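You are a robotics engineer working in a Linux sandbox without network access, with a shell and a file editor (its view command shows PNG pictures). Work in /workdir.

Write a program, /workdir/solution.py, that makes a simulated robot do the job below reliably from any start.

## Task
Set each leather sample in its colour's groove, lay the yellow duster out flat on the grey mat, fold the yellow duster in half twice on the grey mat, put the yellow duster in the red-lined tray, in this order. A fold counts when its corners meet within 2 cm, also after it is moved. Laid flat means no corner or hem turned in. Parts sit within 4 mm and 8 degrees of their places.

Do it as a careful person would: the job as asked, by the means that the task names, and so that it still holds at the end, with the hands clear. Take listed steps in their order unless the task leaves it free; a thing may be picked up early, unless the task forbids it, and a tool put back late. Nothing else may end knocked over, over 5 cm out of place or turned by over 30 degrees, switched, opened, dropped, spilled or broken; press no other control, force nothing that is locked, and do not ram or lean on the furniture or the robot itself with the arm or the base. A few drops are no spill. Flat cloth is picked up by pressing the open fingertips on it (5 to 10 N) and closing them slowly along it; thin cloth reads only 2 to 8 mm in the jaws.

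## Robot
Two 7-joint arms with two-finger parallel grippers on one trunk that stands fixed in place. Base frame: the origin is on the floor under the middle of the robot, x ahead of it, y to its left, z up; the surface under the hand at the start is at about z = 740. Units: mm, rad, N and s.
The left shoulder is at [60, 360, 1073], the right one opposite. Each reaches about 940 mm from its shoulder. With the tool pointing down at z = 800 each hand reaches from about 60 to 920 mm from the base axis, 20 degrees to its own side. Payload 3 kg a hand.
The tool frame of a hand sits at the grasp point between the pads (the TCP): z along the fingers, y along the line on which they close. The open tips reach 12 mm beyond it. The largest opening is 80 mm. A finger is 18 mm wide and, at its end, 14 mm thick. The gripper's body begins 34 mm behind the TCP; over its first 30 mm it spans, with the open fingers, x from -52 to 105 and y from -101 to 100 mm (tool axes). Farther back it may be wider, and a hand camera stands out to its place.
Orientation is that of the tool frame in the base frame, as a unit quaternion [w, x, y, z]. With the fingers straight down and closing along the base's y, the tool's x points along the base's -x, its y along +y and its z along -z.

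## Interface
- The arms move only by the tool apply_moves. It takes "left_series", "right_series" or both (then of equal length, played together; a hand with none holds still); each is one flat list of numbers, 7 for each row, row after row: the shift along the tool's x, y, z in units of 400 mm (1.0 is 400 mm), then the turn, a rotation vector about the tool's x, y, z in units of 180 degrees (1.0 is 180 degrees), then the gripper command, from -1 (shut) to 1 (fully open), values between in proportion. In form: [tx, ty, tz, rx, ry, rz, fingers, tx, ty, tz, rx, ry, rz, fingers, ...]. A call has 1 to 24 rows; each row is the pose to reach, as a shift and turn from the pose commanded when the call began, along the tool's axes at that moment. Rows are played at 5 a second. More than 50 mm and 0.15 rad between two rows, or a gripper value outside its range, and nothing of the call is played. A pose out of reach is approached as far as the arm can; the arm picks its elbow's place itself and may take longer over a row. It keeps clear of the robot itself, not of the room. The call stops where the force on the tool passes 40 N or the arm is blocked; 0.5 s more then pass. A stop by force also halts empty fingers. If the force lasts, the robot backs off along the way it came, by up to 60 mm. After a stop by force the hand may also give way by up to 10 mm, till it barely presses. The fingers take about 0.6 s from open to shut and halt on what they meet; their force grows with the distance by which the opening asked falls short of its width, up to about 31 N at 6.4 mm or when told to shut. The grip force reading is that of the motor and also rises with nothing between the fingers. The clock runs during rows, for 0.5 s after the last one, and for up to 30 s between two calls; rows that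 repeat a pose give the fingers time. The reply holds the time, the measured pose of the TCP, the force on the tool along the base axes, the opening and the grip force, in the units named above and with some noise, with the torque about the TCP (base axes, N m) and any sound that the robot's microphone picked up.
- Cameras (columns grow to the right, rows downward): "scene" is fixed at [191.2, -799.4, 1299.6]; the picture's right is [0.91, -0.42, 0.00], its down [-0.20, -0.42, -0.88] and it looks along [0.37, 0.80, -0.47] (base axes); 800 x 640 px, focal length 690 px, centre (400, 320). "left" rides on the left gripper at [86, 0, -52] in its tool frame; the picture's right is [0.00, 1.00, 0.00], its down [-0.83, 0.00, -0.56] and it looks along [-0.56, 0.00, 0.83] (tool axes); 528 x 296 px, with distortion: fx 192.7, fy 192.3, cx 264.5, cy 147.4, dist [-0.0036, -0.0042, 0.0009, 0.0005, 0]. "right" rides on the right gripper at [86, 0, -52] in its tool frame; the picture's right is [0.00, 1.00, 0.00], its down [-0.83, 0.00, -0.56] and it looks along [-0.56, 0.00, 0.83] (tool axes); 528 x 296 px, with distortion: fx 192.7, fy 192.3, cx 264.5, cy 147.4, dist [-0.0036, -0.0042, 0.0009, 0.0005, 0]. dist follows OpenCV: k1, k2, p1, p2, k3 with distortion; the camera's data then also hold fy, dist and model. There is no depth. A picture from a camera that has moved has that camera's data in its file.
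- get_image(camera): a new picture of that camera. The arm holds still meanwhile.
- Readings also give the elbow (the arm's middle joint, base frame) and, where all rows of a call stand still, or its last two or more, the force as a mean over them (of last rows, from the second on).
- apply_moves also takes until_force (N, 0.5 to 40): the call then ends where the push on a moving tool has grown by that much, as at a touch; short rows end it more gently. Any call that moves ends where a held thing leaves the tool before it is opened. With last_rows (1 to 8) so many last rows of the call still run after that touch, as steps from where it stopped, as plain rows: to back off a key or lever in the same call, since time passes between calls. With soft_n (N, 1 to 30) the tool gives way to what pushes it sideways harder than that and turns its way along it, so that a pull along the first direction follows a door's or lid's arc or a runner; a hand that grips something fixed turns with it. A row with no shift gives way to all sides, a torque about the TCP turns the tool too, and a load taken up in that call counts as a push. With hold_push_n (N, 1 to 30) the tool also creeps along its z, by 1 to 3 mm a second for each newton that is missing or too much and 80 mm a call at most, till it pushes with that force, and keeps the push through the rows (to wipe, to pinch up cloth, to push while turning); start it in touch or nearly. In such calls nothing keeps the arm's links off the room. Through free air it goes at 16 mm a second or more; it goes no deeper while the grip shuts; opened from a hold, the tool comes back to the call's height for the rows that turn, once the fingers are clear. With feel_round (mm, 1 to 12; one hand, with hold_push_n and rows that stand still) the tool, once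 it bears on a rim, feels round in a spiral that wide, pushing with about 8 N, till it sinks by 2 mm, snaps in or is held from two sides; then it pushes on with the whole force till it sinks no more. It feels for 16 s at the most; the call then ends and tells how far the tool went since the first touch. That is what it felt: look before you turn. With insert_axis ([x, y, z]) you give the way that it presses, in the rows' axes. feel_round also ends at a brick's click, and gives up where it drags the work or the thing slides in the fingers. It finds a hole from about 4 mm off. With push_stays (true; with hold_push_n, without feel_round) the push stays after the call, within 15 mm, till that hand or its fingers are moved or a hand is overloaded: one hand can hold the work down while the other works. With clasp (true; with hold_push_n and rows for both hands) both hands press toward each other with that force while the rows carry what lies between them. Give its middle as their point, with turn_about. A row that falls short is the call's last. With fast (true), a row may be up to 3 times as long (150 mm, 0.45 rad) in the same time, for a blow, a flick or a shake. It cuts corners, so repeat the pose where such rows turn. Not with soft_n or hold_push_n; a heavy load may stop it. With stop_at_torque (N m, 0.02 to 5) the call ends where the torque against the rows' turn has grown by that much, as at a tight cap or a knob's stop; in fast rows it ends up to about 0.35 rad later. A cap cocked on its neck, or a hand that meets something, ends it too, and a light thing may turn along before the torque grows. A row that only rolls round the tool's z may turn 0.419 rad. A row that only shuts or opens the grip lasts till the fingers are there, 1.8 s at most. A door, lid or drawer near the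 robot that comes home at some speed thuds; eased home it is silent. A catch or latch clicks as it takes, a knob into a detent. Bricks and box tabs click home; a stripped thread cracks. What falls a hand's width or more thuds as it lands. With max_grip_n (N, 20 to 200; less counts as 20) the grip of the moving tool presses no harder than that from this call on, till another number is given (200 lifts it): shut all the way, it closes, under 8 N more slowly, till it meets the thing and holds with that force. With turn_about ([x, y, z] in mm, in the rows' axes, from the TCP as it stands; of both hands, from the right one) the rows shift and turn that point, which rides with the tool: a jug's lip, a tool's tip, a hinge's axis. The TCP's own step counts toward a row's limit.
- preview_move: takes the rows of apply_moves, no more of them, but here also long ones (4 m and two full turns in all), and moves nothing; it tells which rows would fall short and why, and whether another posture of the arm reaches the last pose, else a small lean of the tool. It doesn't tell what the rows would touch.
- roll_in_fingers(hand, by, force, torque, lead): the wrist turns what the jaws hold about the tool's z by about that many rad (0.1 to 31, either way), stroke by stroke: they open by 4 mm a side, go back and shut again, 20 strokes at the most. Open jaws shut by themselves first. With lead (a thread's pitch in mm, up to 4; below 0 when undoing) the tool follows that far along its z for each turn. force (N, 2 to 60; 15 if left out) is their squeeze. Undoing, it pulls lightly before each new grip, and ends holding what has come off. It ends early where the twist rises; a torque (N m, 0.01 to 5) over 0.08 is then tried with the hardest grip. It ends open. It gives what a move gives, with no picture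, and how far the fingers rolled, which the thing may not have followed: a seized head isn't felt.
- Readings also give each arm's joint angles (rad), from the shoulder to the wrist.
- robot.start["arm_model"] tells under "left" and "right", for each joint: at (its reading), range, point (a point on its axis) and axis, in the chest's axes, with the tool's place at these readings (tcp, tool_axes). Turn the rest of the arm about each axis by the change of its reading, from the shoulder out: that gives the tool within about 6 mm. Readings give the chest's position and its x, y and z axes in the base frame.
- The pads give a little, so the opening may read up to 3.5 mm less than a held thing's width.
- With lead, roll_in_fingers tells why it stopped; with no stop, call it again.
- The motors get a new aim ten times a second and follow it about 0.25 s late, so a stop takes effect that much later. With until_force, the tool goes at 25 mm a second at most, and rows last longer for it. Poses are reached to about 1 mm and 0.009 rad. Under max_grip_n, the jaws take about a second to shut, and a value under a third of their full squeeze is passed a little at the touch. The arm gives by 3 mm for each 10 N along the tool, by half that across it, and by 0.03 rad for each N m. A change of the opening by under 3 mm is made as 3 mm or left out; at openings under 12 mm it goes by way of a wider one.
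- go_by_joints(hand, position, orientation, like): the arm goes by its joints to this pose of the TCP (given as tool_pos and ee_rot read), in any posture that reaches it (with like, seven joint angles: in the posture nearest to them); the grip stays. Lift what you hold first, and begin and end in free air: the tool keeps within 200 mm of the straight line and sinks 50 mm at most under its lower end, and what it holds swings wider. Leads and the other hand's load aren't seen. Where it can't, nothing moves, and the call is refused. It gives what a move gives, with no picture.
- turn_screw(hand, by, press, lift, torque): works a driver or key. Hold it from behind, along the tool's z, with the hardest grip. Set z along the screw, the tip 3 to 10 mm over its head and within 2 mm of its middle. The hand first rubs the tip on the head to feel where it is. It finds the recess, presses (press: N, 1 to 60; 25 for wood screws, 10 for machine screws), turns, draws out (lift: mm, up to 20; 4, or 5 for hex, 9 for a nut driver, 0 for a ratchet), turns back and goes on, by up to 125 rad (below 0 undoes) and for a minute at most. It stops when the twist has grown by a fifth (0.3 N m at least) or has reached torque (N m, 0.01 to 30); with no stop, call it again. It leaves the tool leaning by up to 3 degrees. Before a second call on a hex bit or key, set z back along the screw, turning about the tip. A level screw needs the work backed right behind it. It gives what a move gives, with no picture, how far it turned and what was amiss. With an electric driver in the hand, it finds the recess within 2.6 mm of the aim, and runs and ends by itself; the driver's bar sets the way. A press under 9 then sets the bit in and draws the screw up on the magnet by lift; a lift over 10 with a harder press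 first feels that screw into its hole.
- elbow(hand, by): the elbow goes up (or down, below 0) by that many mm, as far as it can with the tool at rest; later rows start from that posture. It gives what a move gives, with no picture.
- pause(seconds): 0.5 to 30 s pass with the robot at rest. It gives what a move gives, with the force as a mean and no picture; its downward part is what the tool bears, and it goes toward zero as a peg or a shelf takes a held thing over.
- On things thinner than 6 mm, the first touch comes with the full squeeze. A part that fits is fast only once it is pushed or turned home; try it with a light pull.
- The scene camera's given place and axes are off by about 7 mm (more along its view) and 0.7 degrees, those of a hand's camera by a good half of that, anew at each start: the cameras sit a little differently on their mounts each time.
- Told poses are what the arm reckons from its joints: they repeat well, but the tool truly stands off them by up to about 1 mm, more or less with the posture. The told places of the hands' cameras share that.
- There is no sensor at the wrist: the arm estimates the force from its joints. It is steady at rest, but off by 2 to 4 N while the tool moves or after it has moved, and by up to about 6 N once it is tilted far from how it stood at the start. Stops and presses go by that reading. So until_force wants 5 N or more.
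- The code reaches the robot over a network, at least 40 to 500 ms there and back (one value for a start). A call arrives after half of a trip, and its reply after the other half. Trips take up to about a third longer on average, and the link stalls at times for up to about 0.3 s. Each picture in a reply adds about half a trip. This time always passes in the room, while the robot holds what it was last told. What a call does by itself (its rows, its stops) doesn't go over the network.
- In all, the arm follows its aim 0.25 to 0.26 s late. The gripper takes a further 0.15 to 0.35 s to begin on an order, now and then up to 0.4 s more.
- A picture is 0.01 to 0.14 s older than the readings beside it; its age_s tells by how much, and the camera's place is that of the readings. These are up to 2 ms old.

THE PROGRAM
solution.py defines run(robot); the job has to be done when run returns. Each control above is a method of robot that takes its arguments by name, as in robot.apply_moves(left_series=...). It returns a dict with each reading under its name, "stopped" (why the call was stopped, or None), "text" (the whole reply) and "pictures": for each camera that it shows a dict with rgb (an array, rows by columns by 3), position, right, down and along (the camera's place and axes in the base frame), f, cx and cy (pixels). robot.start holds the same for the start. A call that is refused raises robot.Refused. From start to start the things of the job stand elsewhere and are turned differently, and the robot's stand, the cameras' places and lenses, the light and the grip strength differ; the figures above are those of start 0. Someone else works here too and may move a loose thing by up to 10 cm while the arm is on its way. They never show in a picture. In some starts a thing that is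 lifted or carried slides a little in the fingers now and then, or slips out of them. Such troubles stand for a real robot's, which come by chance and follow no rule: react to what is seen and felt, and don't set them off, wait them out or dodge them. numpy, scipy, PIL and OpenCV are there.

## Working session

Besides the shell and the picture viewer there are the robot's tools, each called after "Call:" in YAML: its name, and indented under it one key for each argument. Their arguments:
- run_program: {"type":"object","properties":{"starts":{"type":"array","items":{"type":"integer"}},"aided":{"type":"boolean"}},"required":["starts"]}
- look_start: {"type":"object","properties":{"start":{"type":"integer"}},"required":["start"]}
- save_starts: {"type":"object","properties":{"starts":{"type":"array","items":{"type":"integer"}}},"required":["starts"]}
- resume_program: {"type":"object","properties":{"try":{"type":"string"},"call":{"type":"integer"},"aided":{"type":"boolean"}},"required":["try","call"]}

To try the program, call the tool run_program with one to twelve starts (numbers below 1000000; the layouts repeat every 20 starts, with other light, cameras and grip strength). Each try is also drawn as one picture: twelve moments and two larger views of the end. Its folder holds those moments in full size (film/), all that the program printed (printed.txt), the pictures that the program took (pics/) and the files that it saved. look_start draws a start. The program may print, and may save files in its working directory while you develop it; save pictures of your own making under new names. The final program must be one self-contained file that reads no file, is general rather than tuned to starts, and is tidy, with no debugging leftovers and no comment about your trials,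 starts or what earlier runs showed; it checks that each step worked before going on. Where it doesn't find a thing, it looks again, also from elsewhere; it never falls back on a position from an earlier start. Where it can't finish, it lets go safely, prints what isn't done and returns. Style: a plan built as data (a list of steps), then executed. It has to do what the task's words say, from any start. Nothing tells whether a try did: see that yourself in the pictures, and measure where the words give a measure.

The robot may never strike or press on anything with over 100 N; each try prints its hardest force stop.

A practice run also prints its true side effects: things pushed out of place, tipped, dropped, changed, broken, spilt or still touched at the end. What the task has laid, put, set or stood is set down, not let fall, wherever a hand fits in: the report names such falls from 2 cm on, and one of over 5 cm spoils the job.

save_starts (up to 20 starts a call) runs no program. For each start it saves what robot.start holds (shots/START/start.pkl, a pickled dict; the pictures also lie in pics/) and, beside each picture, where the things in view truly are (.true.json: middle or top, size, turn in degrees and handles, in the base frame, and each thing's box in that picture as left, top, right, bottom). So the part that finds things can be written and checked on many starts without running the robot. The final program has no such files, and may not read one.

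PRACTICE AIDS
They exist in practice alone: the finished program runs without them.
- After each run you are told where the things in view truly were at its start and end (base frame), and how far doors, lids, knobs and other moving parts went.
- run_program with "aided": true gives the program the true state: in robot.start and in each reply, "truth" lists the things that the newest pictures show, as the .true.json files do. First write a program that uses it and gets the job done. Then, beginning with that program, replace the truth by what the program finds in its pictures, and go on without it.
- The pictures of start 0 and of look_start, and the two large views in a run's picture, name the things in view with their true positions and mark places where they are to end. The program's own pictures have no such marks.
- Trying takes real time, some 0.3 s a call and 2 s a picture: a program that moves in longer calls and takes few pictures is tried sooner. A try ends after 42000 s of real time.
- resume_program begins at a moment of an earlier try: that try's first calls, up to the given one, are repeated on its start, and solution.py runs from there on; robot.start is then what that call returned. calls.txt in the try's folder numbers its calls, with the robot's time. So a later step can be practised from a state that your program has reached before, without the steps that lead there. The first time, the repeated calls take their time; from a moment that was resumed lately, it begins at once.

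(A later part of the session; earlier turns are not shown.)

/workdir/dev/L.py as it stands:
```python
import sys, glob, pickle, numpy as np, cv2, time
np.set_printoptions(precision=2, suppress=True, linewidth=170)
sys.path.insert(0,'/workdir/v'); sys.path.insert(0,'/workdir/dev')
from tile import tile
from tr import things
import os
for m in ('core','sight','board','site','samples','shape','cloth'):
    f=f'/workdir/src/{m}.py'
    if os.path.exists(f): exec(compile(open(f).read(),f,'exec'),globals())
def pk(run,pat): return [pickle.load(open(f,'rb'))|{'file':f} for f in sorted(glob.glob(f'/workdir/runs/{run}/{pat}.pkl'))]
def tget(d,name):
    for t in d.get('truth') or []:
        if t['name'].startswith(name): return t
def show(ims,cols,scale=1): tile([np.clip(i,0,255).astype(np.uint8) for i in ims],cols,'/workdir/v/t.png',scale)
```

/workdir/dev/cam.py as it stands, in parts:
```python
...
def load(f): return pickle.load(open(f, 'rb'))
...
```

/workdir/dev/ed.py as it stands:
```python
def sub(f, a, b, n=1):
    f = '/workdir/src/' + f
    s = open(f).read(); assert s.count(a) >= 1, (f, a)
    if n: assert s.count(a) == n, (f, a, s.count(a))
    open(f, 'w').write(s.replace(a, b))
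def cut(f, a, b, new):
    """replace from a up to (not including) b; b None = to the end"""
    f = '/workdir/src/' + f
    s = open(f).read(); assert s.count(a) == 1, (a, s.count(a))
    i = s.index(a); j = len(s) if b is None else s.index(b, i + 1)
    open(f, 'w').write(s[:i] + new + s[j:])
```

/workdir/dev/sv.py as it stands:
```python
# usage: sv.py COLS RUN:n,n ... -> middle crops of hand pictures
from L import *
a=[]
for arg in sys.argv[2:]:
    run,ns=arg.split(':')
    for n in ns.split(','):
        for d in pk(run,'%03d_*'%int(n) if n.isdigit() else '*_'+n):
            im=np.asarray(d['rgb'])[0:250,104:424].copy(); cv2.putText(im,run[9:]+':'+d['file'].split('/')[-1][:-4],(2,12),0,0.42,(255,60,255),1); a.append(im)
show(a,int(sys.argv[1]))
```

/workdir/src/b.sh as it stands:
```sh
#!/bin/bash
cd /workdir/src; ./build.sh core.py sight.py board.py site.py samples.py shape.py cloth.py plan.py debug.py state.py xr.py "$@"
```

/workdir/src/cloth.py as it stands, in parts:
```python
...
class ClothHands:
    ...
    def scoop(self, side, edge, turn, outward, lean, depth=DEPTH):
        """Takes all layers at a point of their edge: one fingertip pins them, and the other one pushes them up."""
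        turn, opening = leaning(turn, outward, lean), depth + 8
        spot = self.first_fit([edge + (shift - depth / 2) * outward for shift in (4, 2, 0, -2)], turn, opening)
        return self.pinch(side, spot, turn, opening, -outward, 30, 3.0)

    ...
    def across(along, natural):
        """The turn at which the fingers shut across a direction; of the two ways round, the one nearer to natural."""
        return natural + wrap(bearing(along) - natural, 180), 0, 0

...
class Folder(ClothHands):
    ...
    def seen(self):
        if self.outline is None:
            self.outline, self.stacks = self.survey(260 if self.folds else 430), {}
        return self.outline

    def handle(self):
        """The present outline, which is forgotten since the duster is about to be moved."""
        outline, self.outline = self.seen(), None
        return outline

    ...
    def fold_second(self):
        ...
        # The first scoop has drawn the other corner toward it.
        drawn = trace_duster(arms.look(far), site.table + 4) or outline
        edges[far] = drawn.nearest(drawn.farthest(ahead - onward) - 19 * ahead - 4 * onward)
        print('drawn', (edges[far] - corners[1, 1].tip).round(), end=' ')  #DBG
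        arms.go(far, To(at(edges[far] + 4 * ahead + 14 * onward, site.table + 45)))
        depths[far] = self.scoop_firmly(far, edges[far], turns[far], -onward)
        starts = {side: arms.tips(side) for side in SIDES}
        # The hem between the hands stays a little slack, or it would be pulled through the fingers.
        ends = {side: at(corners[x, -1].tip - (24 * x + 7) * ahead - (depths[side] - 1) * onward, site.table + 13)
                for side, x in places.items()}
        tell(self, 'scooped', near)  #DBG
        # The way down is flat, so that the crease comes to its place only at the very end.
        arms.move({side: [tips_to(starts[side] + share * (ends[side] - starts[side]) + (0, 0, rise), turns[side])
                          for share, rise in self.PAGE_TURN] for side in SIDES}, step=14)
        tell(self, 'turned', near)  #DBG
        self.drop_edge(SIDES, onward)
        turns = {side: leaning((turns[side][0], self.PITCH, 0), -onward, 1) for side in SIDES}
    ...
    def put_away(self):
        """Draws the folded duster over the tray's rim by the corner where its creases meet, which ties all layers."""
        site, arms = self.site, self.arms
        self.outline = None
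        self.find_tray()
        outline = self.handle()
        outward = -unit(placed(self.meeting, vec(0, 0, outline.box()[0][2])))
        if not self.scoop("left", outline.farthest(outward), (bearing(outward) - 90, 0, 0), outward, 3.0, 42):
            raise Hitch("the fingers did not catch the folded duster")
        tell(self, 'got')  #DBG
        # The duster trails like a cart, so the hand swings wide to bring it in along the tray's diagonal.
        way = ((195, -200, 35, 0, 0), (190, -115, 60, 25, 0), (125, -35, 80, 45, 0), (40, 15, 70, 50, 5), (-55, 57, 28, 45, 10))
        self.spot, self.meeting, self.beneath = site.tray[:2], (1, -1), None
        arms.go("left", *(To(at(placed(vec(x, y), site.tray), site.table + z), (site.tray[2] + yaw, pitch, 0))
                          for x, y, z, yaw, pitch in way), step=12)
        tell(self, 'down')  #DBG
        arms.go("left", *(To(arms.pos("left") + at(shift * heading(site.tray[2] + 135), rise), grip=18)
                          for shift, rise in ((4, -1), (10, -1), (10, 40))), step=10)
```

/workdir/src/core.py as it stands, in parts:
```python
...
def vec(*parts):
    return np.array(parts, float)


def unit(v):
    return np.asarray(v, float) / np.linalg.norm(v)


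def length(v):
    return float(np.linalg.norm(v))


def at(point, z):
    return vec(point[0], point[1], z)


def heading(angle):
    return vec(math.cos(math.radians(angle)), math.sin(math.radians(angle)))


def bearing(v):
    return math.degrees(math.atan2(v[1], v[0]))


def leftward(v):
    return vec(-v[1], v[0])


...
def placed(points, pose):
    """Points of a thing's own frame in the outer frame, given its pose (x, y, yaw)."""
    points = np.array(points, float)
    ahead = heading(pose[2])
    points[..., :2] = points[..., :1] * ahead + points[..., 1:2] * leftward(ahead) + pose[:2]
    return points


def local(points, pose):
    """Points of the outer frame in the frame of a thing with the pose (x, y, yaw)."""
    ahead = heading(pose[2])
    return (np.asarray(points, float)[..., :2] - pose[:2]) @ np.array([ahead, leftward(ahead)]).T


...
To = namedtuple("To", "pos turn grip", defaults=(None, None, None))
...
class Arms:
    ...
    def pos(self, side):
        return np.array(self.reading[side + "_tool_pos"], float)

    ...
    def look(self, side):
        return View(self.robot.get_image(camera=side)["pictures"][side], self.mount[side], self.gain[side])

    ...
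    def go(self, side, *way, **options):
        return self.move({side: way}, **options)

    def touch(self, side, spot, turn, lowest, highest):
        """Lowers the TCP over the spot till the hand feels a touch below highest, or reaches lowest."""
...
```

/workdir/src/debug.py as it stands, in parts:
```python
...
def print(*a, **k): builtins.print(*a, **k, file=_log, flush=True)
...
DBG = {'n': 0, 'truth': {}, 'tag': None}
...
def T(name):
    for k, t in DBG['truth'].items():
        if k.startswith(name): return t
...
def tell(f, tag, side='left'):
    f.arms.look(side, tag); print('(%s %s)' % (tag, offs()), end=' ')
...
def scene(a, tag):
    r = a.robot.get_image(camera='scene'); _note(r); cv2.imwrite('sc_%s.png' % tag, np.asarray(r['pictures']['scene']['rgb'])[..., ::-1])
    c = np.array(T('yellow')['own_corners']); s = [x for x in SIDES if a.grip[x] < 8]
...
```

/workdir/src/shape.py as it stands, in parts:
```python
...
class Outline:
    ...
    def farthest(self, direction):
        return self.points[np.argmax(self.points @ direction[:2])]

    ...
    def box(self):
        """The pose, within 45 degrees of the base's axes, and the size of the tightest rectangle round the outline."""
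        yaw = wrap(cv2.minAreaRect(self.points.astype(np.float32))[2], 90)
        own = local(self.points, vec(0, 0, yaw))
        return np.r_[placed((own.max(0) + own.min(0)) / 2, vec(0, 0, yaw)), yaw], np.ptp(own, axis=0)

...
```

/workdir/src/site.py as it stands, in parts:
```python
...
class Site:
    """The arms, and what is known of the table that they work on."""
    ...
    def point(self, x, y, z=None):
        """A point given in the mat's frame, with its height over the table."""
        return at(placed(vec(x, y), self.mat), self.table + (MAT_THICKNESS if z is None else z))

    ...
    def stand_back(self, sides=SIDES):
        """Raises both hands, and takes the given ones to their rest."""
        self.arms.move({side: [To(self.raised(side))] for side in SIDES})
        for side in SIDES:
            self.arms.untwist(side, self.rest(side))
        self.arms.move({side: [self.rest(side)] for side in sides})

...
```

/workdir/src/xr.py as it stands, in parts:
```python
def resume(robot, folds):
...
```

```bash
cd /workdir/src; cat > x28.py <<'E'
def rep(fo, tag):
    fo.outline = None; o = fo.seen(); u = -unit(placed(fo.meeting, vec(0, 0, o.box()[0][2]))); print('yaw %.0f' % o.box()[0][2], local(o.middle, fo.site.mat).round())
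def carry(fo, way, u0):
    site, a = fo.site, fo.arms
    o = fo.handle()
    c = np.array(T('yellow')['own_corners']).mean(0)[:2]
    yaw = o.box()[0][2]; outward = max((heading(yaw + 45 + 90 * k) for k in range(4)), key=lambda h: h @ (o.middle - c))
    turn = fo.across(leftward(outward), u0)
    fo.scoop("left", o.farthest(outward), turn, outward, 3.0, 42); tell(fo, 'got')
    p = a.pos('left')
    a.go('left', To(p + at(-5 * outward, 50)), To(p + at(-50 * outward, 140)), To(p + at(-110 * outward, 205)), step=15)
    tell(fo, 'hang'); scene(a, 'hang%d' % DBG['n']); print(np.array(T('yellow')['own_corners']).mean(0) - a.pos('left'))
    ws = [To(site.point(x, y, z), (yaw, 0, 0)) for x, y, z, yaw in way]
    a.go('left', *ws[:3], step=15); tell(fo, 'drag'); scene(a, 'drag%d' % DBG['n']); print(np.array(T('yellow')['own_corners']).mean(0) - a.pos('left'))
    a.go('left', *ws[3:], step=12); tell(fo, 'down'); print(np.array(T('yellow')['own_corners']).mean(0) - a.pos('left'))
    d = unit(ws[-1].pos - ws[-2].pos)[:2]; d = unit(d)
    a.go("left", *(To(a.pos("left") + at(shift * d, rise), grip=18) for shift, rise in ((4, -1), (10, -1), (10, 40))), step=10)
    fo.spot = ws[-1].pos[:2] - 70 * d
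    rep(fo, '')
def run(robot):
  try:
    site, fo, a = resume(robot, 2)
    carry(fo, ((-150, -150, 215, -45), (-140, -140, 200, -45), (-30, -30, 160, -45), (25, 25, 85, -45), (55, 55, 24, -45)), -45)
    carry(fo, ((130, -120, 215, -135), (120, -110, 200, -135), (10, 0, 160, -135), (-45, 55, 85, -135), (-75, 85, 24, -135)), -45)
  except Exception as e: print(traceback.format_exc()[-300:])
E
./b.sh x28.py
```

```text
built
```

Call:
resume_program:
  try: "112_start41"
  call: 188
  aided: true

```text
start 41: the program ran to its end; ended at 500 s after 49 calls; force stops 0; side effects: none; picture: runs/120_start41/film.png
truly, at the start (base frame, mm): grooved sample board middle [433.0, -259.0, 746.0], turned -90.0 degrees; tan leather sample middle [560.0, -304.0, 745.0], turned -87.0 degrees; black leather sample middle [591.0, -261.0, 745.0], turned -99.0 degrees; red leather sample middle [718.0, -211.0, 745.0], turned 113.0 degrees; teal leather sample middle [556.0, -182.0, 745.0], turned 87.0 degrees; brown studded leather sample middle [698.0, -369.0, 745.0], turned 178.0 degrees; silver glitter leather sample middle [576.0, -218.0, 745.0], turned -87.0 degrees; pink glitter leather sample middle [730.0, -284.0, 745.0], turned 75.0 degrees; yellow duster middle [765.0, 397.0, 757.0], its own corners [[869.0, 419.0, 741.0], [850.0, 343.0, 752.0], [676.0, 407.0, 741.0], [736.0, 492.0, 742.0]], 26% lying open; grey mat top [567.0, 60.0, 742.0], turned 90.0 degrees; cloth tray top [470.0, 390.0, 744.0], turned -90.0 degrees; red-lined tray middle [470.0, 390.0, 752.0], turned -90.0 degrees; folded teal t-shirt middle [523.0, -502.0, 771.0], turned -89.0 degrees; sample leaflet middle [911.0, -151.0, 873.0], turned -91.0 degrees; folded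 teal t-shirt middle [526.0, -498.0, 750.0], turned -91.0 degrees; blue-lined tray middle [732.0, -505.0, 750.0], turned -90.0 degrees
truly, at the end (base frame, mm): grooved sample board middle [433.0, -259.0, 746.0], turned -90.0 degrees; tan leather sample middle [560.0, -304.0, 745.0], turned -87.0 degrees; black leather sample middle [591.0, -261.0, 745.0], turned -99.0 degrees; red leather sample middle [718.0, -211.0, 745.0], turned 113.0 degrees; teal leather sample middle [556.0, -182.0, 745.0], turned 87.0 degrees; brown studded leather sample middle [698.0, -369.0, 745.0], turned 178.0 degrees; silver glitter leather sample middle [576.0, -218.0, 745.0], turned -87.0 degrees; pink glitter leather sample middle [730.0, -284.0, 745.0], turned 75.0 degrees; yellow duster middle [556.0, 107.0, 753.0], its own corners [[647.0, 55.0, 745.0], [644.0, 62.0, 750.0], [604.0, 41.0, 743.0], [608.0, 48.0, 743.0]], 23% lying open; grey mat top [567.0, 60.0, 742.0], turned 90.0 degrees; cloth tray top [470.0, 390.0, 744.0], turned -90.0 degrees; folded teal t-shirt middle [523.0, -502.0, 771.0], turned -89.0 degrees; folded teal t-shirt middle [526.0, -498.0, 750.0], turned -91.0 degrees; red-lined tray middle [470.0, 390.0, 752.0], turned -90.0 degrees; pink tin middle [507.0, -705.0, 755.0], turned -90.0 degrees; sample leaflet middle [911.0, -151.0, 873.0], turned -91.0 degrees
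```

```bash
cd /workdir; cat runs/120*/log.txt; python3 -c "
import cv2,glob,numpy as np,re
fs=sorted(glob.glob('runs/120*/sc_*.png'),key=lambda f:int(re.findall(r'(\d+)\.png',f)[0]))
cv2.imwrite('v/t.png',np.hstack([cv2.resize(cv2.imread(f)[200:420,300:540],None,fx=1.5,fy=1.5) for f in fs]))"
```

```text
[2 0.26 152x154 r0 d5 f1,4,6,9 T2 5,-4,-1 T1 9,-11,-10 B1 7,0,-10 max 17] w3.4 (got T2 4,-4,-2 T1 7,-11,-11 B1 5,0,-11 max 17) (hang T2 12,-3,-4 T1 -4,21,-12 B1 0,36,-6 max 41) [ -15.    34.4 -182.9]
(drag T2 9,-9,4 T1 -20,13,-1 B1 -15,21,-1 max 39) [ -45.2    -3.85 -155.8 ]
(down T2 6,-12,-3 T1 -21,10,-10 B1 -14,13,-10 max 36) [-131.65  -80.95  -17.35]
[7 0.26 162x158 r24 d18 f3,2,10,2 T2 6,-12,-3 T1 -20,10,-10 B1 -14,14,-10 max 35] yaw -1 [-5. 37.]
w3.7 (got T2 7,-12,-3 T1 -19,9,-9 B1 -12,17,-9 max 35) (hang T2 5,0,-8 T1 -21,17,-16 B1 -2,31,-9 max 32) [ -35.     18.75 -181.65]
(drag T2 -1,-1,0 T1 36,10,0 B1 34,4,2 max 39) [  75.15  -20.95 -156.7 ]
(down T2 4,7,0 T1 43,14,2 B1 39,21,7 max 45) [133.4  -94.9  -18.85]
[12 0.22 150x162 r0 d14 f11,7,12,5 T2 4,7,0 T1 43,14,2 B1 40,21,7 max 46] yaw 16 [-5. 47.]
```

View /workdir/v/t.png

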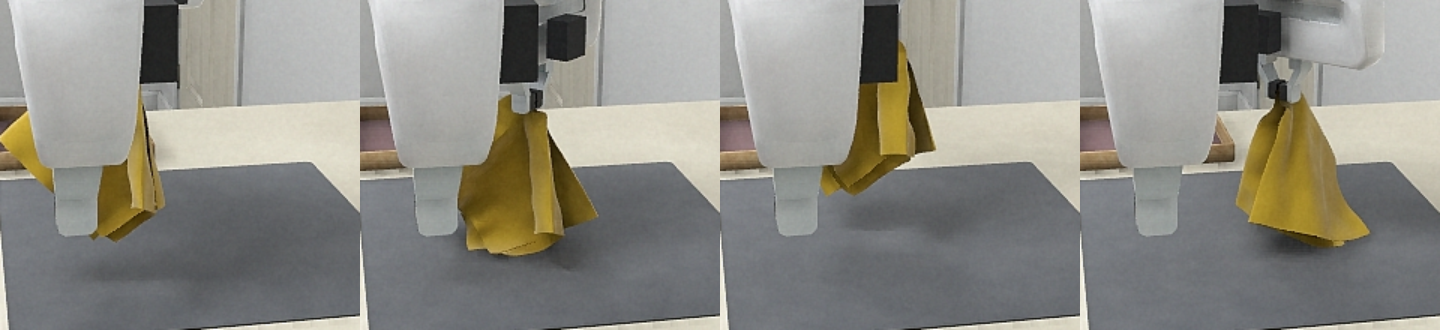

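```bash
cd /workdir/src; cat >> xr.py <<'E'
def pf(fo, tag):
    a = fo.arms; a.look('left', tag)
    c = np.array(T('yellow')['own_corners']); B2, T2, T1, B1 = c[DBG['order']]
    d = (a.pos('left') - c.mean(0))[:2]; fr = vec(0, 0, bearing(d) - 45)
    f = lambda v: '%d,%d,%d' % (*np.round(local(v, fr)), v[2])
    print(tag, 'dir %.0f hand %.0f z %.0f L %.0f: T2 %s T1 %s B1 %s' % (bearing(d), a.turn('left')[0] + 90, a.pos('left')[2] - 740, length(d), f(T2 - B2), f(T1 - B2), f(B1 - B2)))
E
cat > x29.py <<'E'
def run(robot):
  try:
    site, fo, a = resume(robot, 2)
    o = fo.handle(); outward = -unit(placed(fo.meeting, vec(0, 0, o.box()[0][2])))
    fo.scoop("left", o.farthest(outward), (bearing(outward) - 90, 0, 0), outward, 3.0, 42); pf(fo, 'got')
    def step(dist, rel, z, follow=True):
        c = np.array(T('yellow')['own_corners']).mean(0); d = bearing((a.pos('left') - c)[:2])
        p = a.pos('left')[:2] + dist * heading(d + rel)
        a.go('left', To(at(p, 740 + z), (bearing(p - c[:2]) - 90, 0, 0)), step=12); pf(fo, '%d_%d' % (dist, rel))
    step(10, 0, 22); step(40, 0, 22); step(0, 0, 45); step(30, 0, 45); step(0, 0, 22)
    for _ in range(4): step(60, 80, 22)
    step(30, 0, 22)
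    for _ in range(3): step(60, -80, 22)
    step(-15, 0, 80); step(15, 0, 22)
  except Exception as e: print(traceback.format_exc()[-300:])
E
./b.sh x29.py
```

```text
built
```

Call:
resume_program:
  try: "112_start41"
  call: 188
  aided: true

```text
start 41: the program ran to its end; ended at 468 s after 44 calls; force stops 0; side effects: cloth tray is still touched; duster is still touched; picture: runs/121_start41/film.png
truly, at the start (base frame, mm): grooved sample board middle [433.0, -259.0, 746.0], turned -90.0 degrees; tan leather sample middle [560.0, -304.0, 745.0], turned -87.0 degrees; black leather sample middle [591.0, -261.0, 745.0], turned -99.0 degrees; red leather sample middle [718.0, -211.0, 745.0], turned 113.0 degrees; teal leather sample middle [556.0, -182.0, 745.0], turned 87.0 degrees; brown studded leather sample middle [698.0, -369.0, 745.0], turned 178.0 degrees; silver glitter leather sample middle [576.0, -218.0, 745.0], turned -87.0 degrees; pink glitter leather sample middle [730.0, -284.0, 745.0], turned 75.0 degrees; yellow duster middle [765.0, 397.0, 757.0], its own corners [[869.0, 419.0, 741.0], [850.0, 343.0, 752.0], [676.0, 407.0, 741.0], [736.0, 492.0, 742.0]], 26% lying open; grey mat top [567.0, 60.0, 742.0], turned 90.0 degrees; cloth tray top [470.0, 390.0, 744.0], turned -90.0 degrees; red-lined tray middle [470.0, 390.0, 752.0], turned -90.0 degrees; folded teal t-shirt middle [523.0, -502.0, 771.0], turned -89.0 degrees; sample leaflet middle [911.0, -151.0, 873.0], turned -91.0 degrees; folded teal t-shirt middle [526.0, -498.0, 750.0], turned -91.0 degrees; blue-lined tray middle [732.0, -505.0, 750.0], turned -90.0 degrees
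truly, at the end (base frame, mm): grooved sample board middle [433.0, -259.0, 746.0], turned -90.0 degrees; tan leather sample middle [560.0, -304.0, 745.0], turned -87.0 degrees; black leather sample middle [591.0, -261.0, 745.0], turned -99.0 degrees; red leather sample middle [718.0, -211.0, 745.0], turned 113.0 degrees; teal leather sample middle [556.0, -182.0, 745.0], turned 87.0 degrees; brown studded leather sample middle [698.0, -369.0, 745.0], turned 178.0 degrees; silver glitter leather sample middle [576.0, -218.0, 745.0], turned -87.0 degrees; pink glitter leather sample middle [730.0, -284.0, 745.0], turned 75.0 degrees; yellow duster middle [492.0, 214.0, 746.0], its own corners [[479.0, 117.0, 743.0], [470.0, 123.0, 743.0], [469.0, 124.0, 754.0], [474.0, 122.0, 752.0]], 24% lying open; grey mat top [567.0, 60.0, 742.0], turned 90.0 degrees; red-lined tray middle [471.0, 392.0, 752.0], turned -89.0 degrees; folded teal t-shirt middle [523.0, -502.0, 771.0], turned -89.0 degrees; folded teal t-shirt middle [526.0, -498.0, 750.0], turned -91.0 degrees; pink tin middle [507.0, -705.0, 755.0], turned -90.0 degrees; blue-lined tray middle [732.0, -505.0, 750.0], turned -90.0 degrees
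```

```bash
cd /workdir; cat runs/121*/log.txt
```

```text
[2 0.26 154x154 r0 d5 f1,3,6,8 T2 5,-4,-1 T1 9,-11,-10 B1 7,0,-10 max 17] w2.5 got dir 44 hand 45 z 23 L 163: T2 4,-4,-2 T1 7,-11,-11 B1 5,0,-11
10_0 dir 44 hand 44 z 23 L 166: T2 2,-5,-2 T1 4,-13,-11 B1 1,-2,-11
40_0 dir 45 hand 44 z 22 L 166: T2 2,-5,-2 T1 4,-12,-11 B1 1,-2,-11
0_0 dir 44 hand 45 z 45 L 162: T2 2,-6,-2 T1 4,-13,-11 B1 1,-2,-11
30_0 dir 44 hand 45 z 45 L 161: T2 2,-6,-2 T1 4,-13,-11 B1 1,-3,-11
0_0 dir 44 hand 44 z 22 L 161: T2 3,-5,-2 T1 5,-12,-11 B1 2,-2,-11
60_80 dir 68 hand 63 z 22 L 165: T2 3,-6,-2 T1 5,-12,-11 B1 1,-1,-11
60_80 dir 92 hand 87 z 22 L 165: T2 3,-4,-2 T1 4,-11,-11 B1 1,-1,-11
60_80 dir 118 hand 111 z 22 L 165: T2 2,-4,-2 T1 4,-11,-11 B1 0,-1,-11
60_80 dir 144 hand 137 z 21 L 166: T2 3,-5,-1 T1 5,-12,-10 B1 1,-1,-10
30_0 dir 145 hand 144 z 22 L 167: T2 3,-6,-1 T1 5,-12,-10 B1 1,-2,-10
60_-80 dir 123 hand 127 z 22 L 167: T2 2,-5,-1 T1 3,-12,-10 B1 -1,-2,-10
60_-80 dir 100 hand 105 z 22 L 167: T2 3,-5,-1 T1 5,-12,-10 B1 1,-3,-10
60_-80 dir 75 hand 82 z 22 L 166: T2 3,-5,-1 T1 4,-13,-10 B1 0,-4,-10
-15_0 dir 75 hand 75 z 79 L 143: T2 3,-5,-3 T1 5,-12,-12 B1 0,-2,-12
15_0 dir 75 hand 76 z 22 L 159: T2 3,-4,-2 T1 5,-11,-11 B1 0,-1,-11
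```

```bash
cd /workdir/dev; cat cal.py; python3 - <<'E'
import glob,pickle
for r,n in (('40',36),('54',38),('54',84),('50',41),('42',36)):
    f=glob.glob('/workdir/runs/119_start%s/%03d_*.pkl'%(r,n))[0]; t=pickle.load(open(f,'rb'))['reading']['time_s']
    L=[l.split() for l in open('/workdir/runs/119_start%s/calls.txt'%r)]
    print(r,f[-22:],t,[' '.join(l) for l in L if l[0].isdigit() and abs(float(l[1])-t)<2.5])
E
grep -ho "w[0-9.]* (got[^)]*) (down[^)]*) \[[^]]*\]" ../runs/119*/log.txt | sed -E 's/ r[0-9]+ d[0-9]+ f[0-9,]+//'
```

```text
# usage: cal.py RUN... -> src/state.py with the calibration and truth of these runs, keyed by the poses at their pictures
from L import *
import re
out=[]
for run in sys.argv[1:]:
    ds=pk(run,'*'); o={}; tr={}
    for d in ds:
        o[d['side']]=(d['mount'].tolist(),d['gain'].tolist())
        for t in d.get('truth') or []:
            if t['name'][:4] in ('grey','groo','red-','samp'): tr[t['name']]=t
    txt=open(f'/workdir/runs/{run}/log.txt').read()
    o['contact']={s:float(re.search(s+r' \[[^\]]*\] (7\d\d\.\d)',txt).group(1)) for s in SIDES}
    o['truth']=tr; o['f']=list(map(float,pickle.load(open(f'/workdir/runs/{run}/scene.pos','rb')))); print(run,o['f']); o['order']=[(d['reading']['time_s'],[int(np.argmax(np.array(t['own_corners'])[:,:2]@q)) for q in ((1,1),(-1,1),(-1,-1),(1,-1))]) for d in ds for t in [tget(d,'yellow')] if t and t['lies_open']>0.9]; out.append(o)
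open('/workdir/src/state.py','w').write('CALS = %r\n'%out)
40 t40/036_l_put_away.pkl 481.0 ['216 481.0 s apply_moves', '217 481.3 s get_image']
54 t54/038_l_put_away.pkl 533.8 ['243 533.8 s apply_moves', '244 534.1 s get_image']
54 t54/084_l_put_away.pkl 1581.8 ['684 1581.8 s apply_moves', '685 1582.0 s get_image']
50 t50/041_l_put_away.pkl 596.5 ['271 596.5 s apply_moves', '272 596.7 s get_image']
42 t42/036_l_put_away.pkl 432.1 ['212 432.1 s apply_moves', '213 432.2 s get_image']
w3.6 (got T2 -1,1,-1 T1 -8,-10,-11 B1 -8,-2,-11 max 17) (down T2 4,1,1 T1 15,-19,-10 B1 9,-20,-10 max 26) [39 0.26 152x162 T2 3,1,0 T1 13,-19,-10 B1 8,-20,-10 max 25]
w3.1 (got T2 -4,0,-7 T1 2,2,-10 B1 4,3,-10 max 11) (down T2 -2,-5,-8 T1 -5,0,-13 B1 -6,2,-13 max 14) [96 0.24 150x155 T2 -2,-6,-8 T1 -5,0,-13 B1 -6,2,-13 max 14]
w3.8 (got T2 -1,-3,-1 T1 -3,-6,-17 B1 -5,8,-17 max 20) (down T2 4,-4,-1 T1 8,-8,-18 B1 -4,-10,-18 max 21) [39 0.26 154x156 T2 3,-4,-1 T1 7,-9,-18 B1 -5,-10,-18 max 21]
w3.1 (got T2 -2,-2,-4 T1 -4,-8,-8 B1 -6,-1,-13 max 14) (down T2 7,-5,-4 T1 11,-11,-7 B1 8,-16,-14 max 23) [86 0.25 153x154 T2 4,-3,-3 T1 9,-10,-7 B1 5,-14,-13 max 20]
w3.6 (got T2 -1,-6,-12 T1 -6,-2,-12 B1 -6,-4,-16 max 18) (down T2 9,-1,-11 T1 4,-13,-12 B1 5,-14,-16 max 22) [44 0.25 153x158 T2 9,-1,-11 T1 4,-12,-12 B1 4,-13,-16 max 21]
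w2.4 (got T2 0,-8,-8 T1 6,-7,-11 B1 6,-3,-14 max 16) (down T2 9,-1,-8 T1 12,-5,-9 B1 11,-6,-15 max 20) [69 0.24 149x154 T2 8,-1,-7 T1 10,-6,-10 B1 10,-6,-15 max 19]
w4.3 (got T2 0,-7,-7 T1 5,-10,-7 B1 2,4,-7 max 14) (down T2 7,-2,-11 T1 9,0,-11 B1 -1,-2,-11 max 14) [38 0.25 153x153 T2 7,-2,-11 T1 10,0,-11 B1 -1,-2,-11 max 15]
w4.2 (got T2 0,-3,-1 T1 -5,1,-10 B1 -5,3,-14 max 15) (down T2 4,-1,-1 T1 2,-16,-10 B1 0,-18,-15 max 23) [41 0.26 151x162 T2 4,-1,-1 T1 1,-16,-11 B1 -2,-18,-15 max 24]
w3.4 (got T2 -2,-6,-3 T1 -15,-1,-15 B1 -12,1,-15 max 21) (down T2 12,-1,-2 T1 11,-21,-15 B1 10,-23,-16 max 30) [87 0.26 152x167 T2 10,-1,-1 T1 8,-21,-14 B1 8,-24,-15 max 29]
```

```bash
cd /workdir/dev; python3 sv.py 5 119_start40:39,96 119_start42:39,86 119_start50:44,69 119_start51:38 119_start54:41,87 119_start54:38
```

```text
(no output)
```

View /workdir/v/t.png

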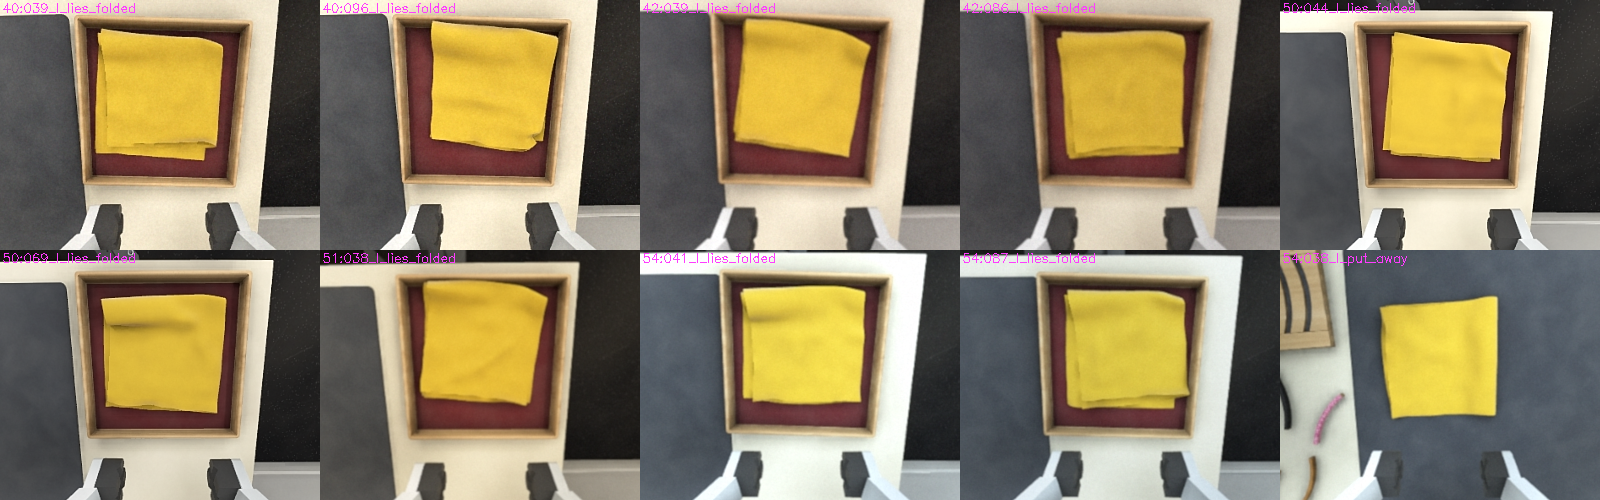

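```bash
cd /workdir/dev; python3 cal.py 112_start41 119_start54 119_start40 119_start50 119_start42 119_start51 >/dev/null; cd ../src; cat > x30.py <<'E'
def run(robot):
  try:
    site, fo, a = resume(robot, 2)
    o = fo.handle(); outward = -unit(placed(fo.meeting, vec(0, 0, o.box()[0][2])))
    fo.scoop("left", o.farthest(outward), (bearing(outward) - 90, 0, 0), outward, 3.0, 42); pf(fo, 'got')
    print(local(a.pos('left'), site.tray))
    last = np.r_[local(a.pos('left'), site.tray), 23, -45, 0]
    for w in WAY:
        for s in (0.5, 1):
            x, y, z, yaw, pitch = last + s * (np.array(w) - last)
            a.go('left', To(at(placed(vec(x, y), site.tray), site.table + z), (site.tray[2] + yaw, pitch, 0)), step=12); pf(fo, '%d,%d' % (x, y))
            if s == 1: scene(a, 'p%d' % DBG['n'])
        last = np.array(w)
  except Exception as e: print(traceback.format_exc()[-300:])
WAY = ((195, -200, 35, 0, 0), (190, -115, 60, 25, 0), (125, -35, 80, 45, 0), (40, 15, 70, 50, 5), (-55, 57, 28, 45, 10))
E
./b.sh x30.py
```

```text
built
```

Call:
resume_program:
  try: "119_start54"
  call: 243
  aided: true

```text
start 54: the program ran to its end; ended at 577 s after 38 calls; force stops 0; side effects: duster is still touched; picture: runs/122_start54/film.png
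truly, at the start (base frame, mm): grooved sample board middle [437.0, -406.0, 746.0], turned -86.0 degrees; tan leather sample middle [694.0, -362.0, 745.0], turned -108.0 degrees; black leather sample middle [566.0, -384.0, 745.0], turned -82.0 degrees; red leather sample middle [716.0, -426.0, 745.0], turned 70.0 degrees; teal leather sample middle [751.0, -519.0, 745.0], turned 101.0 degrees; brown studded leather sample middle [584.0, -458.0, 745.0], turned -117.0 degrees; silver glitter leather sample middle [779.0, -306.0, 745.0], turned 167.0 degrees; pink glitter leather sample middle [592.0, -324.0, 745.0], turned 58.0 degrees; yellow duster middle [769.0, 220.0, 755.0], its own corners [[852.0, 267.0, 741.0], [867.0, 185.0, 750.0], [679.0, 217.0, 741.0], [747.0, 313.0, 741.0]], 27% lying open; grey mat top [567.0, -90.0, 742.0], turned 90.0 degrees; cloth tray top [478.0, 209.0, 744.0], turned -91.0 degrees; red-lined tray middle [478.0, 209.0, 752.0], turned -91.0 degrees; folded teal t-shirt middle [522.0, -652.0, 771.0], turned -89.0 degrees; folded teal t-shirt middle [525.0, -648.0, 750.0], turned -91.0 degrees
truly, at the end (base frame, mm): grooved sample board middle [437.0, -406.0, 746.0], turned -86.0 degrees; tan leather sample middle [694.0, -362.0, 745.0], turned -108.0 degrees; black leather sample middle [566.0, -384.0, 745.0], turned -82.0 degrees; red leather sample middle [716.0, -426.0, 745.0], turned 70.0 degrees; teal leather sample middle [751.0, -519.0, 745.0], turned 101.0 degrees; brown studded leather sample middle [584.0, -458.0, 745.0], turned -117.0 degrees; silver glitter leather sample middle [779.0, -306.0, 745.0], turned 167.0 degrees; pink glitter leather sample middle [592.0, -324.0, 745.0], turned 58.0 degrees; yellow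 duster middle [469.0, 207.0, 749.0], its own corners [[532.0, 129.0, 750.0], [535.0, 146.0, 759.0], [531.0, 147.0, 761.0], [529.0, 127.0, 745.0]], 24% lying open; grey mat top [567.0, -90.0, 742.0], turned 90.0 degrees; cloth tray top [478.0, 209.0, 744.0], turned -91.0 degrees; red-lined tray middle [478.0, 209.0, 752.0], turned -91.0 degrees; folded teal t-shirt middle [522.0, -652.0, 771.0], turned -89.0 degrees; folded teal t-shirt middle [525.0, -648.0, 750.0], turned -91.0 degrees; blue-lined tray middle [732.0, -655.0, 750.0], turned -90.0 degrees; pink tin middle [507.0, -855.0, 755.0], turned -90.0 degrees
```

```bash
cd /workdir; cat runs/122*/log.txt
```

```text
[2 0.25 156x153 r0 d5 f1,2,2,1 T2 0,-3,0 T1 -4,1,-10 B1 -6,2,-14 max 16] w4.2 got dir 46 hand 47 z 24 L 165: T2 0,-4,0 T1 -5,0,-10 B1 -6,2,-14
[  85.66 -323.35]
140,-261 dir 47 hand 66 z 28 L 171: T2 -1,-5,1 T1 -12,-5,-9 B1 -14,-3,-14
195,-200 dir 53 hand 89 z 36 L 172: T2 -1,-6,1 T1 -19,-8,-9 B1 -21,-5,-14
192,-157 dir 66 hand 102 z 48 L 169: T2 -1,-5,1 T1 -19,-7,-10 B1 -21,-5,-14
190,-115 dir 75 hand 114 z 59 L 164: T2 0,-7,1 T1 -18,-8,-10 B1 -21,-6,-14
157,-75 dir 90 hand 124 z 70 L 159: T2 0,-6,0 T1 -18,-8,-10 B1 -21,-6,-14
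125,-35 dir 101 hand 134 z 80 L 155: T2 0,-6,0 T1 -19,-8,-10 B1 -20,-5,-14
82,-10 dir 117 hand 136 z 76 L 160: T2 0,-4,0 T1 -19,-4,-10 B1 -22,-2,-13
40,15 dir 125 hand 139 z 70 L 163: T2 1,-5,-3 T1 -19,1,-12 B1 -21,5,-13
-7,36 dir 130 hand 136 z 49 L 151: T2 0,-3,0 T1 -18,-4,-7 B1 -19,-7,-13
-55,57 dir 129 hand 134 z 28 L 168: T2 -1,-3,-2 T1 -18,-3,-11 B1 -20,0,-16
```

```bash
cd /workdir/src; cat > x29.py <<'E'
def run(robot):
  try:
    site, fo, a = resume(robot, 2)
    o = fo.handle(); outward = -unit(placed(fo.meeting, vec(0, 0, o.box()[0][2])))
    fo.scoop("left", o.farthest(outward), (bearing(outward) - 90, 0, 0), outward, 3.0, 42); pf(fo, 'got')
    def step(dist, rel, z, twist=0):
        c = np.array(T('yellow')['own_corners']).mean(0); d = bearing((a.pos('left') - c)[:2])
        p = a.pos('left')[:2] + dist * heading(d + rel)
        a.go('left', To(at(p, 740 + z), (bearing(p - c[:2]) - 90 + twist, 0, 0)), step=12); pf(fo, '%d_%d' % (dist, rel))
    step(10, 0, 22); step(30, 0, 22); step(40, 0, 22); step(40, 0, 22); step(0, 0, 22, -30); step(30, 60, 35, -30); step(40, 80, 35, -30); step(40, 80, 45, -50); step(40, 80, 55, 0); step(40, 80, 55, 35); step(40, 60, 55, 35)
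  except Exception as e: print(traceback.format_exc()[-300:])
E
./b.sh x29.py
```

```text
built
```

Call:
resume_program:
  try: "119_start54"
  call: 243
  aided: true

```text
start 54: the program ran to its end; ended at 574 s after 35 calls; force stops 0; side effects: duster is still touched; picture: runs/123_start54/film.png
truly, at the start (base frame, mm): grooved sample board middle [437.0, -406.0, 746.0], turned -86.0 degrees; tan leather sample middle [694.0, -362.0, 745.0], turned -108.0 degrees; black leather sample middle [566.0, -384.0, 745.0], turned -82.0 degrees; red leather sample middle [716.0, -426.0, 745.0], turned 70.0 degrees; teal leather sample middle [751.0, -519.0, 745.0], turned 101.0 degrees; brown studded leather sample middle [584.0, -458.0, 745.0], turned -117.0 degrees; silver glitter leather sample middle [779.0, -306.0, 745.0], turned 167.0 degrees; pink glitter leather sample middle [592.0, -324.0, 745.0], turned 58.0 degrees; yellow duster middle [769.0, 220.0, 755.0], its own corners [[852.0, 267.0, 741.0], [867.0, 185.0, 750.0], [679.0, 217.0, 741.0], [747.0, 313.0, 741.0]], 27% lying open; grey mat top [567.0, -90.0, 742.0], turned 90.0 degrees; cloth tray top [478.0, 209.0, 744.0], turned -91.0 degrees; red-lined tray middle [478.0, 209.0, 752.0], turned -91.0 degrees; folded teal t-shirt middle [522.0, -652.0, 771.0], turned -89.0 degrees; folded teal t-shirt middle [525.0, -648.0, 750.0], turned -91.0 degrees
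truly, at the end (base frame, mm): grooved sample board middle [437.0, -406.0, 746.0], turned -86.0 degrees; tan leather sample middle [694.0, -362.0, 745.0], turned -108.0 degrees; black leather sample middle [566.0, -384.0, 745.0], turned -82.0 degrees; red leather sample middle [716.0, -426.0, 745.0], turned 70.0 degrees; teal leather sample middle [751.0, -519.0, 745.0], turned 101.0 degrees; brown studded leather sample middle [584.0, -458.0, 745.0], turned -117.0 degrees; silver glitter leather sample middle [779.0, -306.0, 745.0], turned 167.0 degrees; pink glitter leather sample middle [592.0, -324.0, 745.0], turned 58.0 degrees; yellow duster middle [510.0, 24.0, 751.0], its own corners [[577.0, -48.0, 747.0], [578.0, -38.0, 757.0], [573.0, -38.0, 757.0], [575.0, -51.0, 743.0]], 24% lying open; grey mat top [567.0, -90.0, 742.0], turned 90.0 degrees; red-lined tray middle [478.0, 209.0, 752.0], turned -91.0 degrees; folded teal t-shirt middle [522.0, -652.0, 771.0], turned -89.0 degrees; folded teal t-shirt middle [525.0, -648.0, 750.0], turned -91.0 degrees; blue-lined tray middle [732.0, -655.0, 750.0], turned -90.0 degrees; pink tin middle [507.0, -855.0, 755.0], turned -90.0 degrees
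```

```bash
cd /workdir; cat runs/123*/log.txt
```

```text
[2 0.25 156x153 r0 d5 f1,3,2,0 T2 0,-3,0 T1 -4,1,-10 B1 -6,2,-14 max 16] w2.8 got dir 46 hand 47 z 28 L 165: T2 -1,-4,1 T1 -6,0,-10 B1 -7,2,-14
10_0 dir 46 hand 46 z 22 L 169: T2 -1,-5,1 T1 -10,-5,-9 B1 -12,-4,-14
30_0 dir 45 hand 46 z 22 L 169: T2 -1,-5,1 T1 -10,-5,-9 B1 -13,-3,-14
40_0 dir 43 hand 44 z 22 L 169: T2 -1,-5,1 T1 -11,-4,-9 B1 -14,-3,-14
40_0 dir 42 hand 43 z 22 L 169: T2 -1,-5,1 T1 -10,-6,-9 B1 -13,-4,-14
0_0 dir 40 hand 12 z 21 L 162: T2 -2,-5,1 T1 -10,-5,-9 B1 -13,-3,-14
30_60 dir 48 hand 18 z 35 L 161: T2 0,-4,0 T1 -9,-4,-10 B1 -12,-2,-14
40_80 dir 63 hand 31 z 35 L 159: T2 -1,-5,0 T1 -10,-4,-10 B1 -13,-2,-14
40_80 dir 78 hand 27 z 45 L 149: T2 -1,-4,0 T1 -9,-3,-10 B1 -13,-1,-14
40_80 dir 96 hand 92 z 54 L 157: T2 -1,-5,0 T1 -10,-3,-10 B1 -14,-1,-14
40_80 dir 114 hand 144 z 56 L 161: T2 0,-4,0 T1 -10,-3,-10 B1 -13,-1,-14
40_60 dir 133 hand 160 z 56 L 161: T2 0,-5,0 T1 -10,-4,-10 B1 -13,-2,-14
```

```bash
cd /workdir/src; sed -i 's/^WAY = .*/WAY = ((195, -200, 35, -45, 0), (190, -115, 60, -25, 0), (125, -35, 75, 5, 0), (40, 15, 65, 30, 5), (-55, 57, 28, 45, 10))/' x30.py; ./b.sh x30.py
```

```text
built
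```

Call:
resume_program:
  try: "119_start54"
  call: 243
  aided: true

```text
start 54: the program ran to its end; ended at 577 s after 38 calls; force stops 0; side effects: duster is still touched; picture: runs/124_start54/film.png
truly, at the start (base frame, mm): grooved sample board middle [437.0, -406.0, 746.0], turned -86.0 degrees; tan leather sample middle [694.0, -362.0, 745.0], turned -108.0 degrees; black leather sample middle [566.0, -384.0, 745.0], turned -82.0 degrees; red leather sample middle [716.0, -426.0, 745.0], turned 70.0 degrees; teal leather sample middle [751.0, -519.0, 745.0], turned 101.0 degrees; brown studded leather sample middle [584.0, -458.0, 745.0], turned -117.0 degrees; silver glitter leather sample middle [779.0, -306.0, 745.0], turned 167.0 degrees; pink glitter leather sample middle [592.0, -324.0, 745.0], turned 58.0 degrees; yellow duster middle [769.0, 220.0, 755.0], its own corners [[852.0, 267.0, 741.0], [867.0, 185.0, 750.0], [679.0, 217.0, 741.0], [747.0, 313.0, 741.0]], 27% lying open; grey mat top [567.0, -90.0, 742.0], turned 90.0 degrees; cloth tray top [478.0, 209.0, 744.0], turned -91.0 degrees; red-lined tray middle [478.0, 209.0, 752.0], turned -91.0 degrees; folded teal t-shirt middle [522.0, -652.0, 771.0], turned -89.0 degrees; folded teal t-shirt middle [525.0, -648.0, 750.0], turned -91.0 degrees
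truly, at the end (base frame, mm): grooved sample board middle [437.0, -406.0, 746.0], turned -86.0 degrees; tan leather sample middle [694.0, -362.0, 745.0], turned -108.0 degrees; black leather sample middle [566.0, -384.0, 745.0], turned -82.0 degrees; red leather sample middle [716.0, -426.0, 745.0], turned 70.0 degrees; teal leather sample middle [751.0, -519.0, 745.0], turned 101.0 degrees; brown studded leather sample middle [584.0, -458.0, 745.0], turned -117.0 degrees; silver glitter leather sample middle [779.0, -306.0, 745.0], turned 167.0 degrees; pink glitter leather sample middle [592.0, -324.0, 745.0], turned 58.0 degrees; yellow duster middle [473.0, 214.0, 749.0], its own corners [[544.0, 147.0, 750.0], [548.0, 155.0, 759.0], [544.0, 157.0, 760.0], [543.0, 145.0, 745.0]], 24% lying open; grey mat top [567.0, -90.0, 742.0], turned 90.0 degrees; cloth tray top [478.0, 209.0, 744.0], turned -91.0 degrees; red-lined tray middle [478.0, 209.0, 752.0], turned -91.0 degrees; folded teal t-shirt middle [522.0, -652.0, 771.0], turned -89.0 degrees; folded teal t-shirt middle [525.0, -648.0, 750.0], turned -91.0 degrees; blue-lined tray middle [732.0, -655.0, 750.0], turned -90.0 degrees; pink tin middle [507.0, -855.0, 755.0], turned -90.0 degrees
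```

```bash
cd /workdir; cat runs/124*/log.txt; cd dev; python3 sv.py 4 122_start54:3,4,5,7 123_start54:3,4,6,7 124_start54:3,4,5,7
```

```text
[2 0.25 156x153 r0 d5 f1,2,2,0 T2 0,-3,0 T1 -4,1,-10 B1 -6,2,-14 max 16] w2.8 got dir 46 hand 47 z 24 L 163: T2 1,-3,-1 T1 -5,0,-9 B1 -6,2,-14
[  86.08 -324.85]
140,-262 dir 44 hand 44 z 29 L 166: T2 -1,-4,0 T1 -8,-2,-10 B1 -10,-1,-15
195,-200 dir 42 hand 44 z 35 L 165: T2 -1,-4,1 T1 -8,-2,-9 B1 -9,0,-14
192,-157 dir 56 hand 54 z 47 L 162: T2 -1,-4,1 T1 -8,-3,-9 B1 -9,0,-14
190,-115 dir 64 hand 64 z 60 L 156: T2 -2,-5,1 T1 -8,-2,-9 B1 -10,-1,-14
157,-75 dir 83 hand 79 z 67 L 152: T2 0,-5,1 T1 -7,-3,-10 B1 -9,0,-14
125,-35 dir 99 hand 94 z 75 L 151: T2 -1,-6,0 T1 -8,-3,-10 B1 -9,-1,-14
82,-10 dir 117 hand 107 z 69 L 158: T2 -1,-3,-1 T1 -9,0,-11 B1 -10,3,-13
40,15 dir 128 hand 119 z 65 L 159: T2 -1,-3,-2 T1 -10,5,-10 B1 -12,9,-10
-7,36 dir 132 hand 126 z 46 L 143: T2 0,-4,1 T1 -8,-10,-8 B1 -11,-12,-12
-55,57 dir 136 hand 134 z 29 L 168: T2 -2,-4,-1 T1 -10,0,-10 B1 -12,1,-15
```

View /workdir/v/t.png

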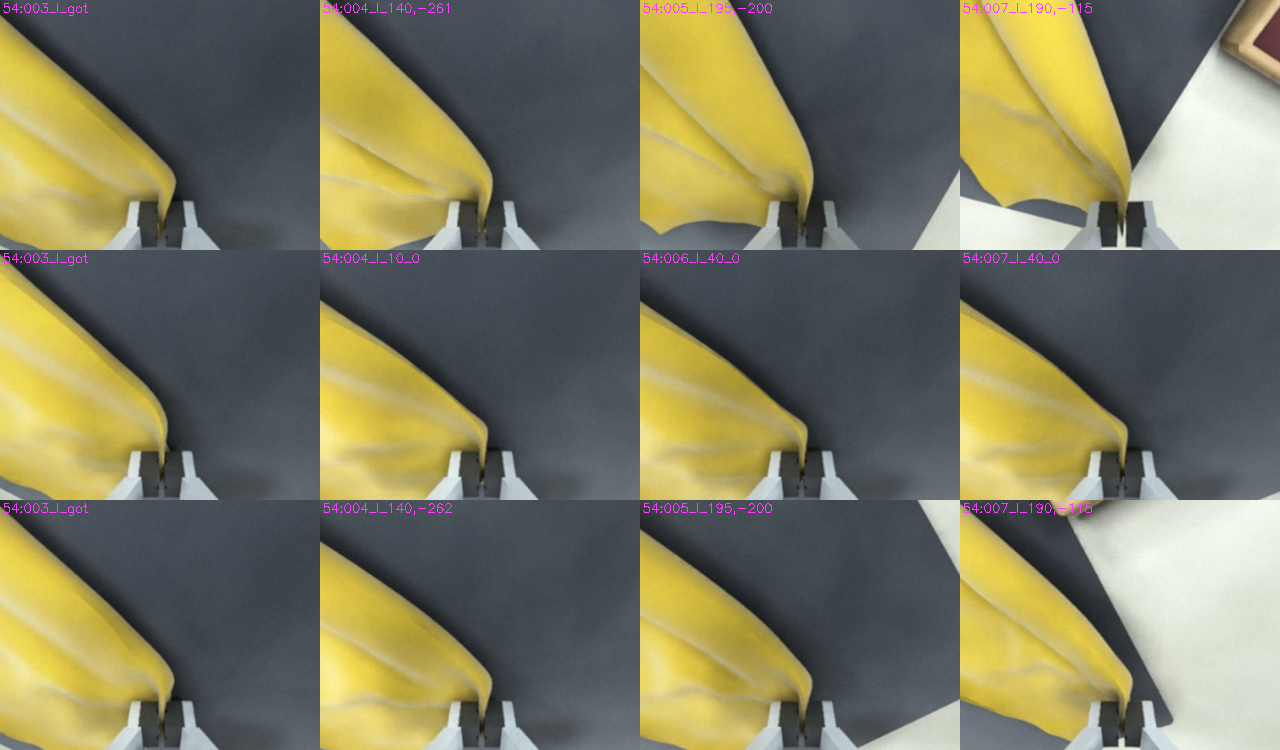

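```bash
cd /workdir/src; PYTHONPATH=../dev python3 - <<'E'
from ed import *
sub('cloth.py','''        way = ((195, -200, 35, 0, 0), (190, -115, 60, 25, 0), (125, -35, 80, 45, 0), (40, 15, 70, 50, 5), (-55, 57, 28, 45, 10))''',
'''        # It turns no sooner than the duster does, since a twist pleats the layers and shifts them.
        way = ((195, -200, 35, -45, 0), (190, -115, 60, -25, 0), (125, -35, 75, 5, 0), (40, 15, 70, 30, 5),
               (-55, 57, 28, 45, 10))''')
sub('cloth.py','(24 * x + 7) * ahead','(23 * x + 9) * ahead')
E
cat > x27.py <<'E'
def run(robot):
    site = Site(robot); a = site.arms
    site.stand_back(['right'])
    for p, pitch, el in (((360, 170), -12, 0), ((352, 111), -12, 0), ((360, 170), 10, 0), ((352, 111), 10, 0), ((360, 170), 0, -40), ((352, 111), 0, -40), ((360, 170), 0, 100), ((352, 111), 0, 0)):
      try:
        a.go('left', To(at(p, 900), (-90, pitch, 0), 44), To(at(p, 770)))
        if el: a.reading = robot.elbow(hand='left', by=el)
        a.touch('left', vec(*p), (-90, pitch, 0), 748, 762)
        print(p, pitch, el, a.reading['left_joint angles'])
        s = a.pos('left') - (0, 0, 1)
        for k in range(6):
            a.go('left', *(To(s + (k * 3 + i * 0.5, 0.6 * (-1) ** i, 0), (-90, pitch, 0), 44 - k * 6 - i) for i in range(6)))
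            print(a.reading['left_ft_force'][2], end=' ')
        print(a.reading['left_joint angles'])
      except Hitch as e: pass
      a.go('left', To(at(p, 900)))
E
./b.sh x27.py
```

```text
built
```

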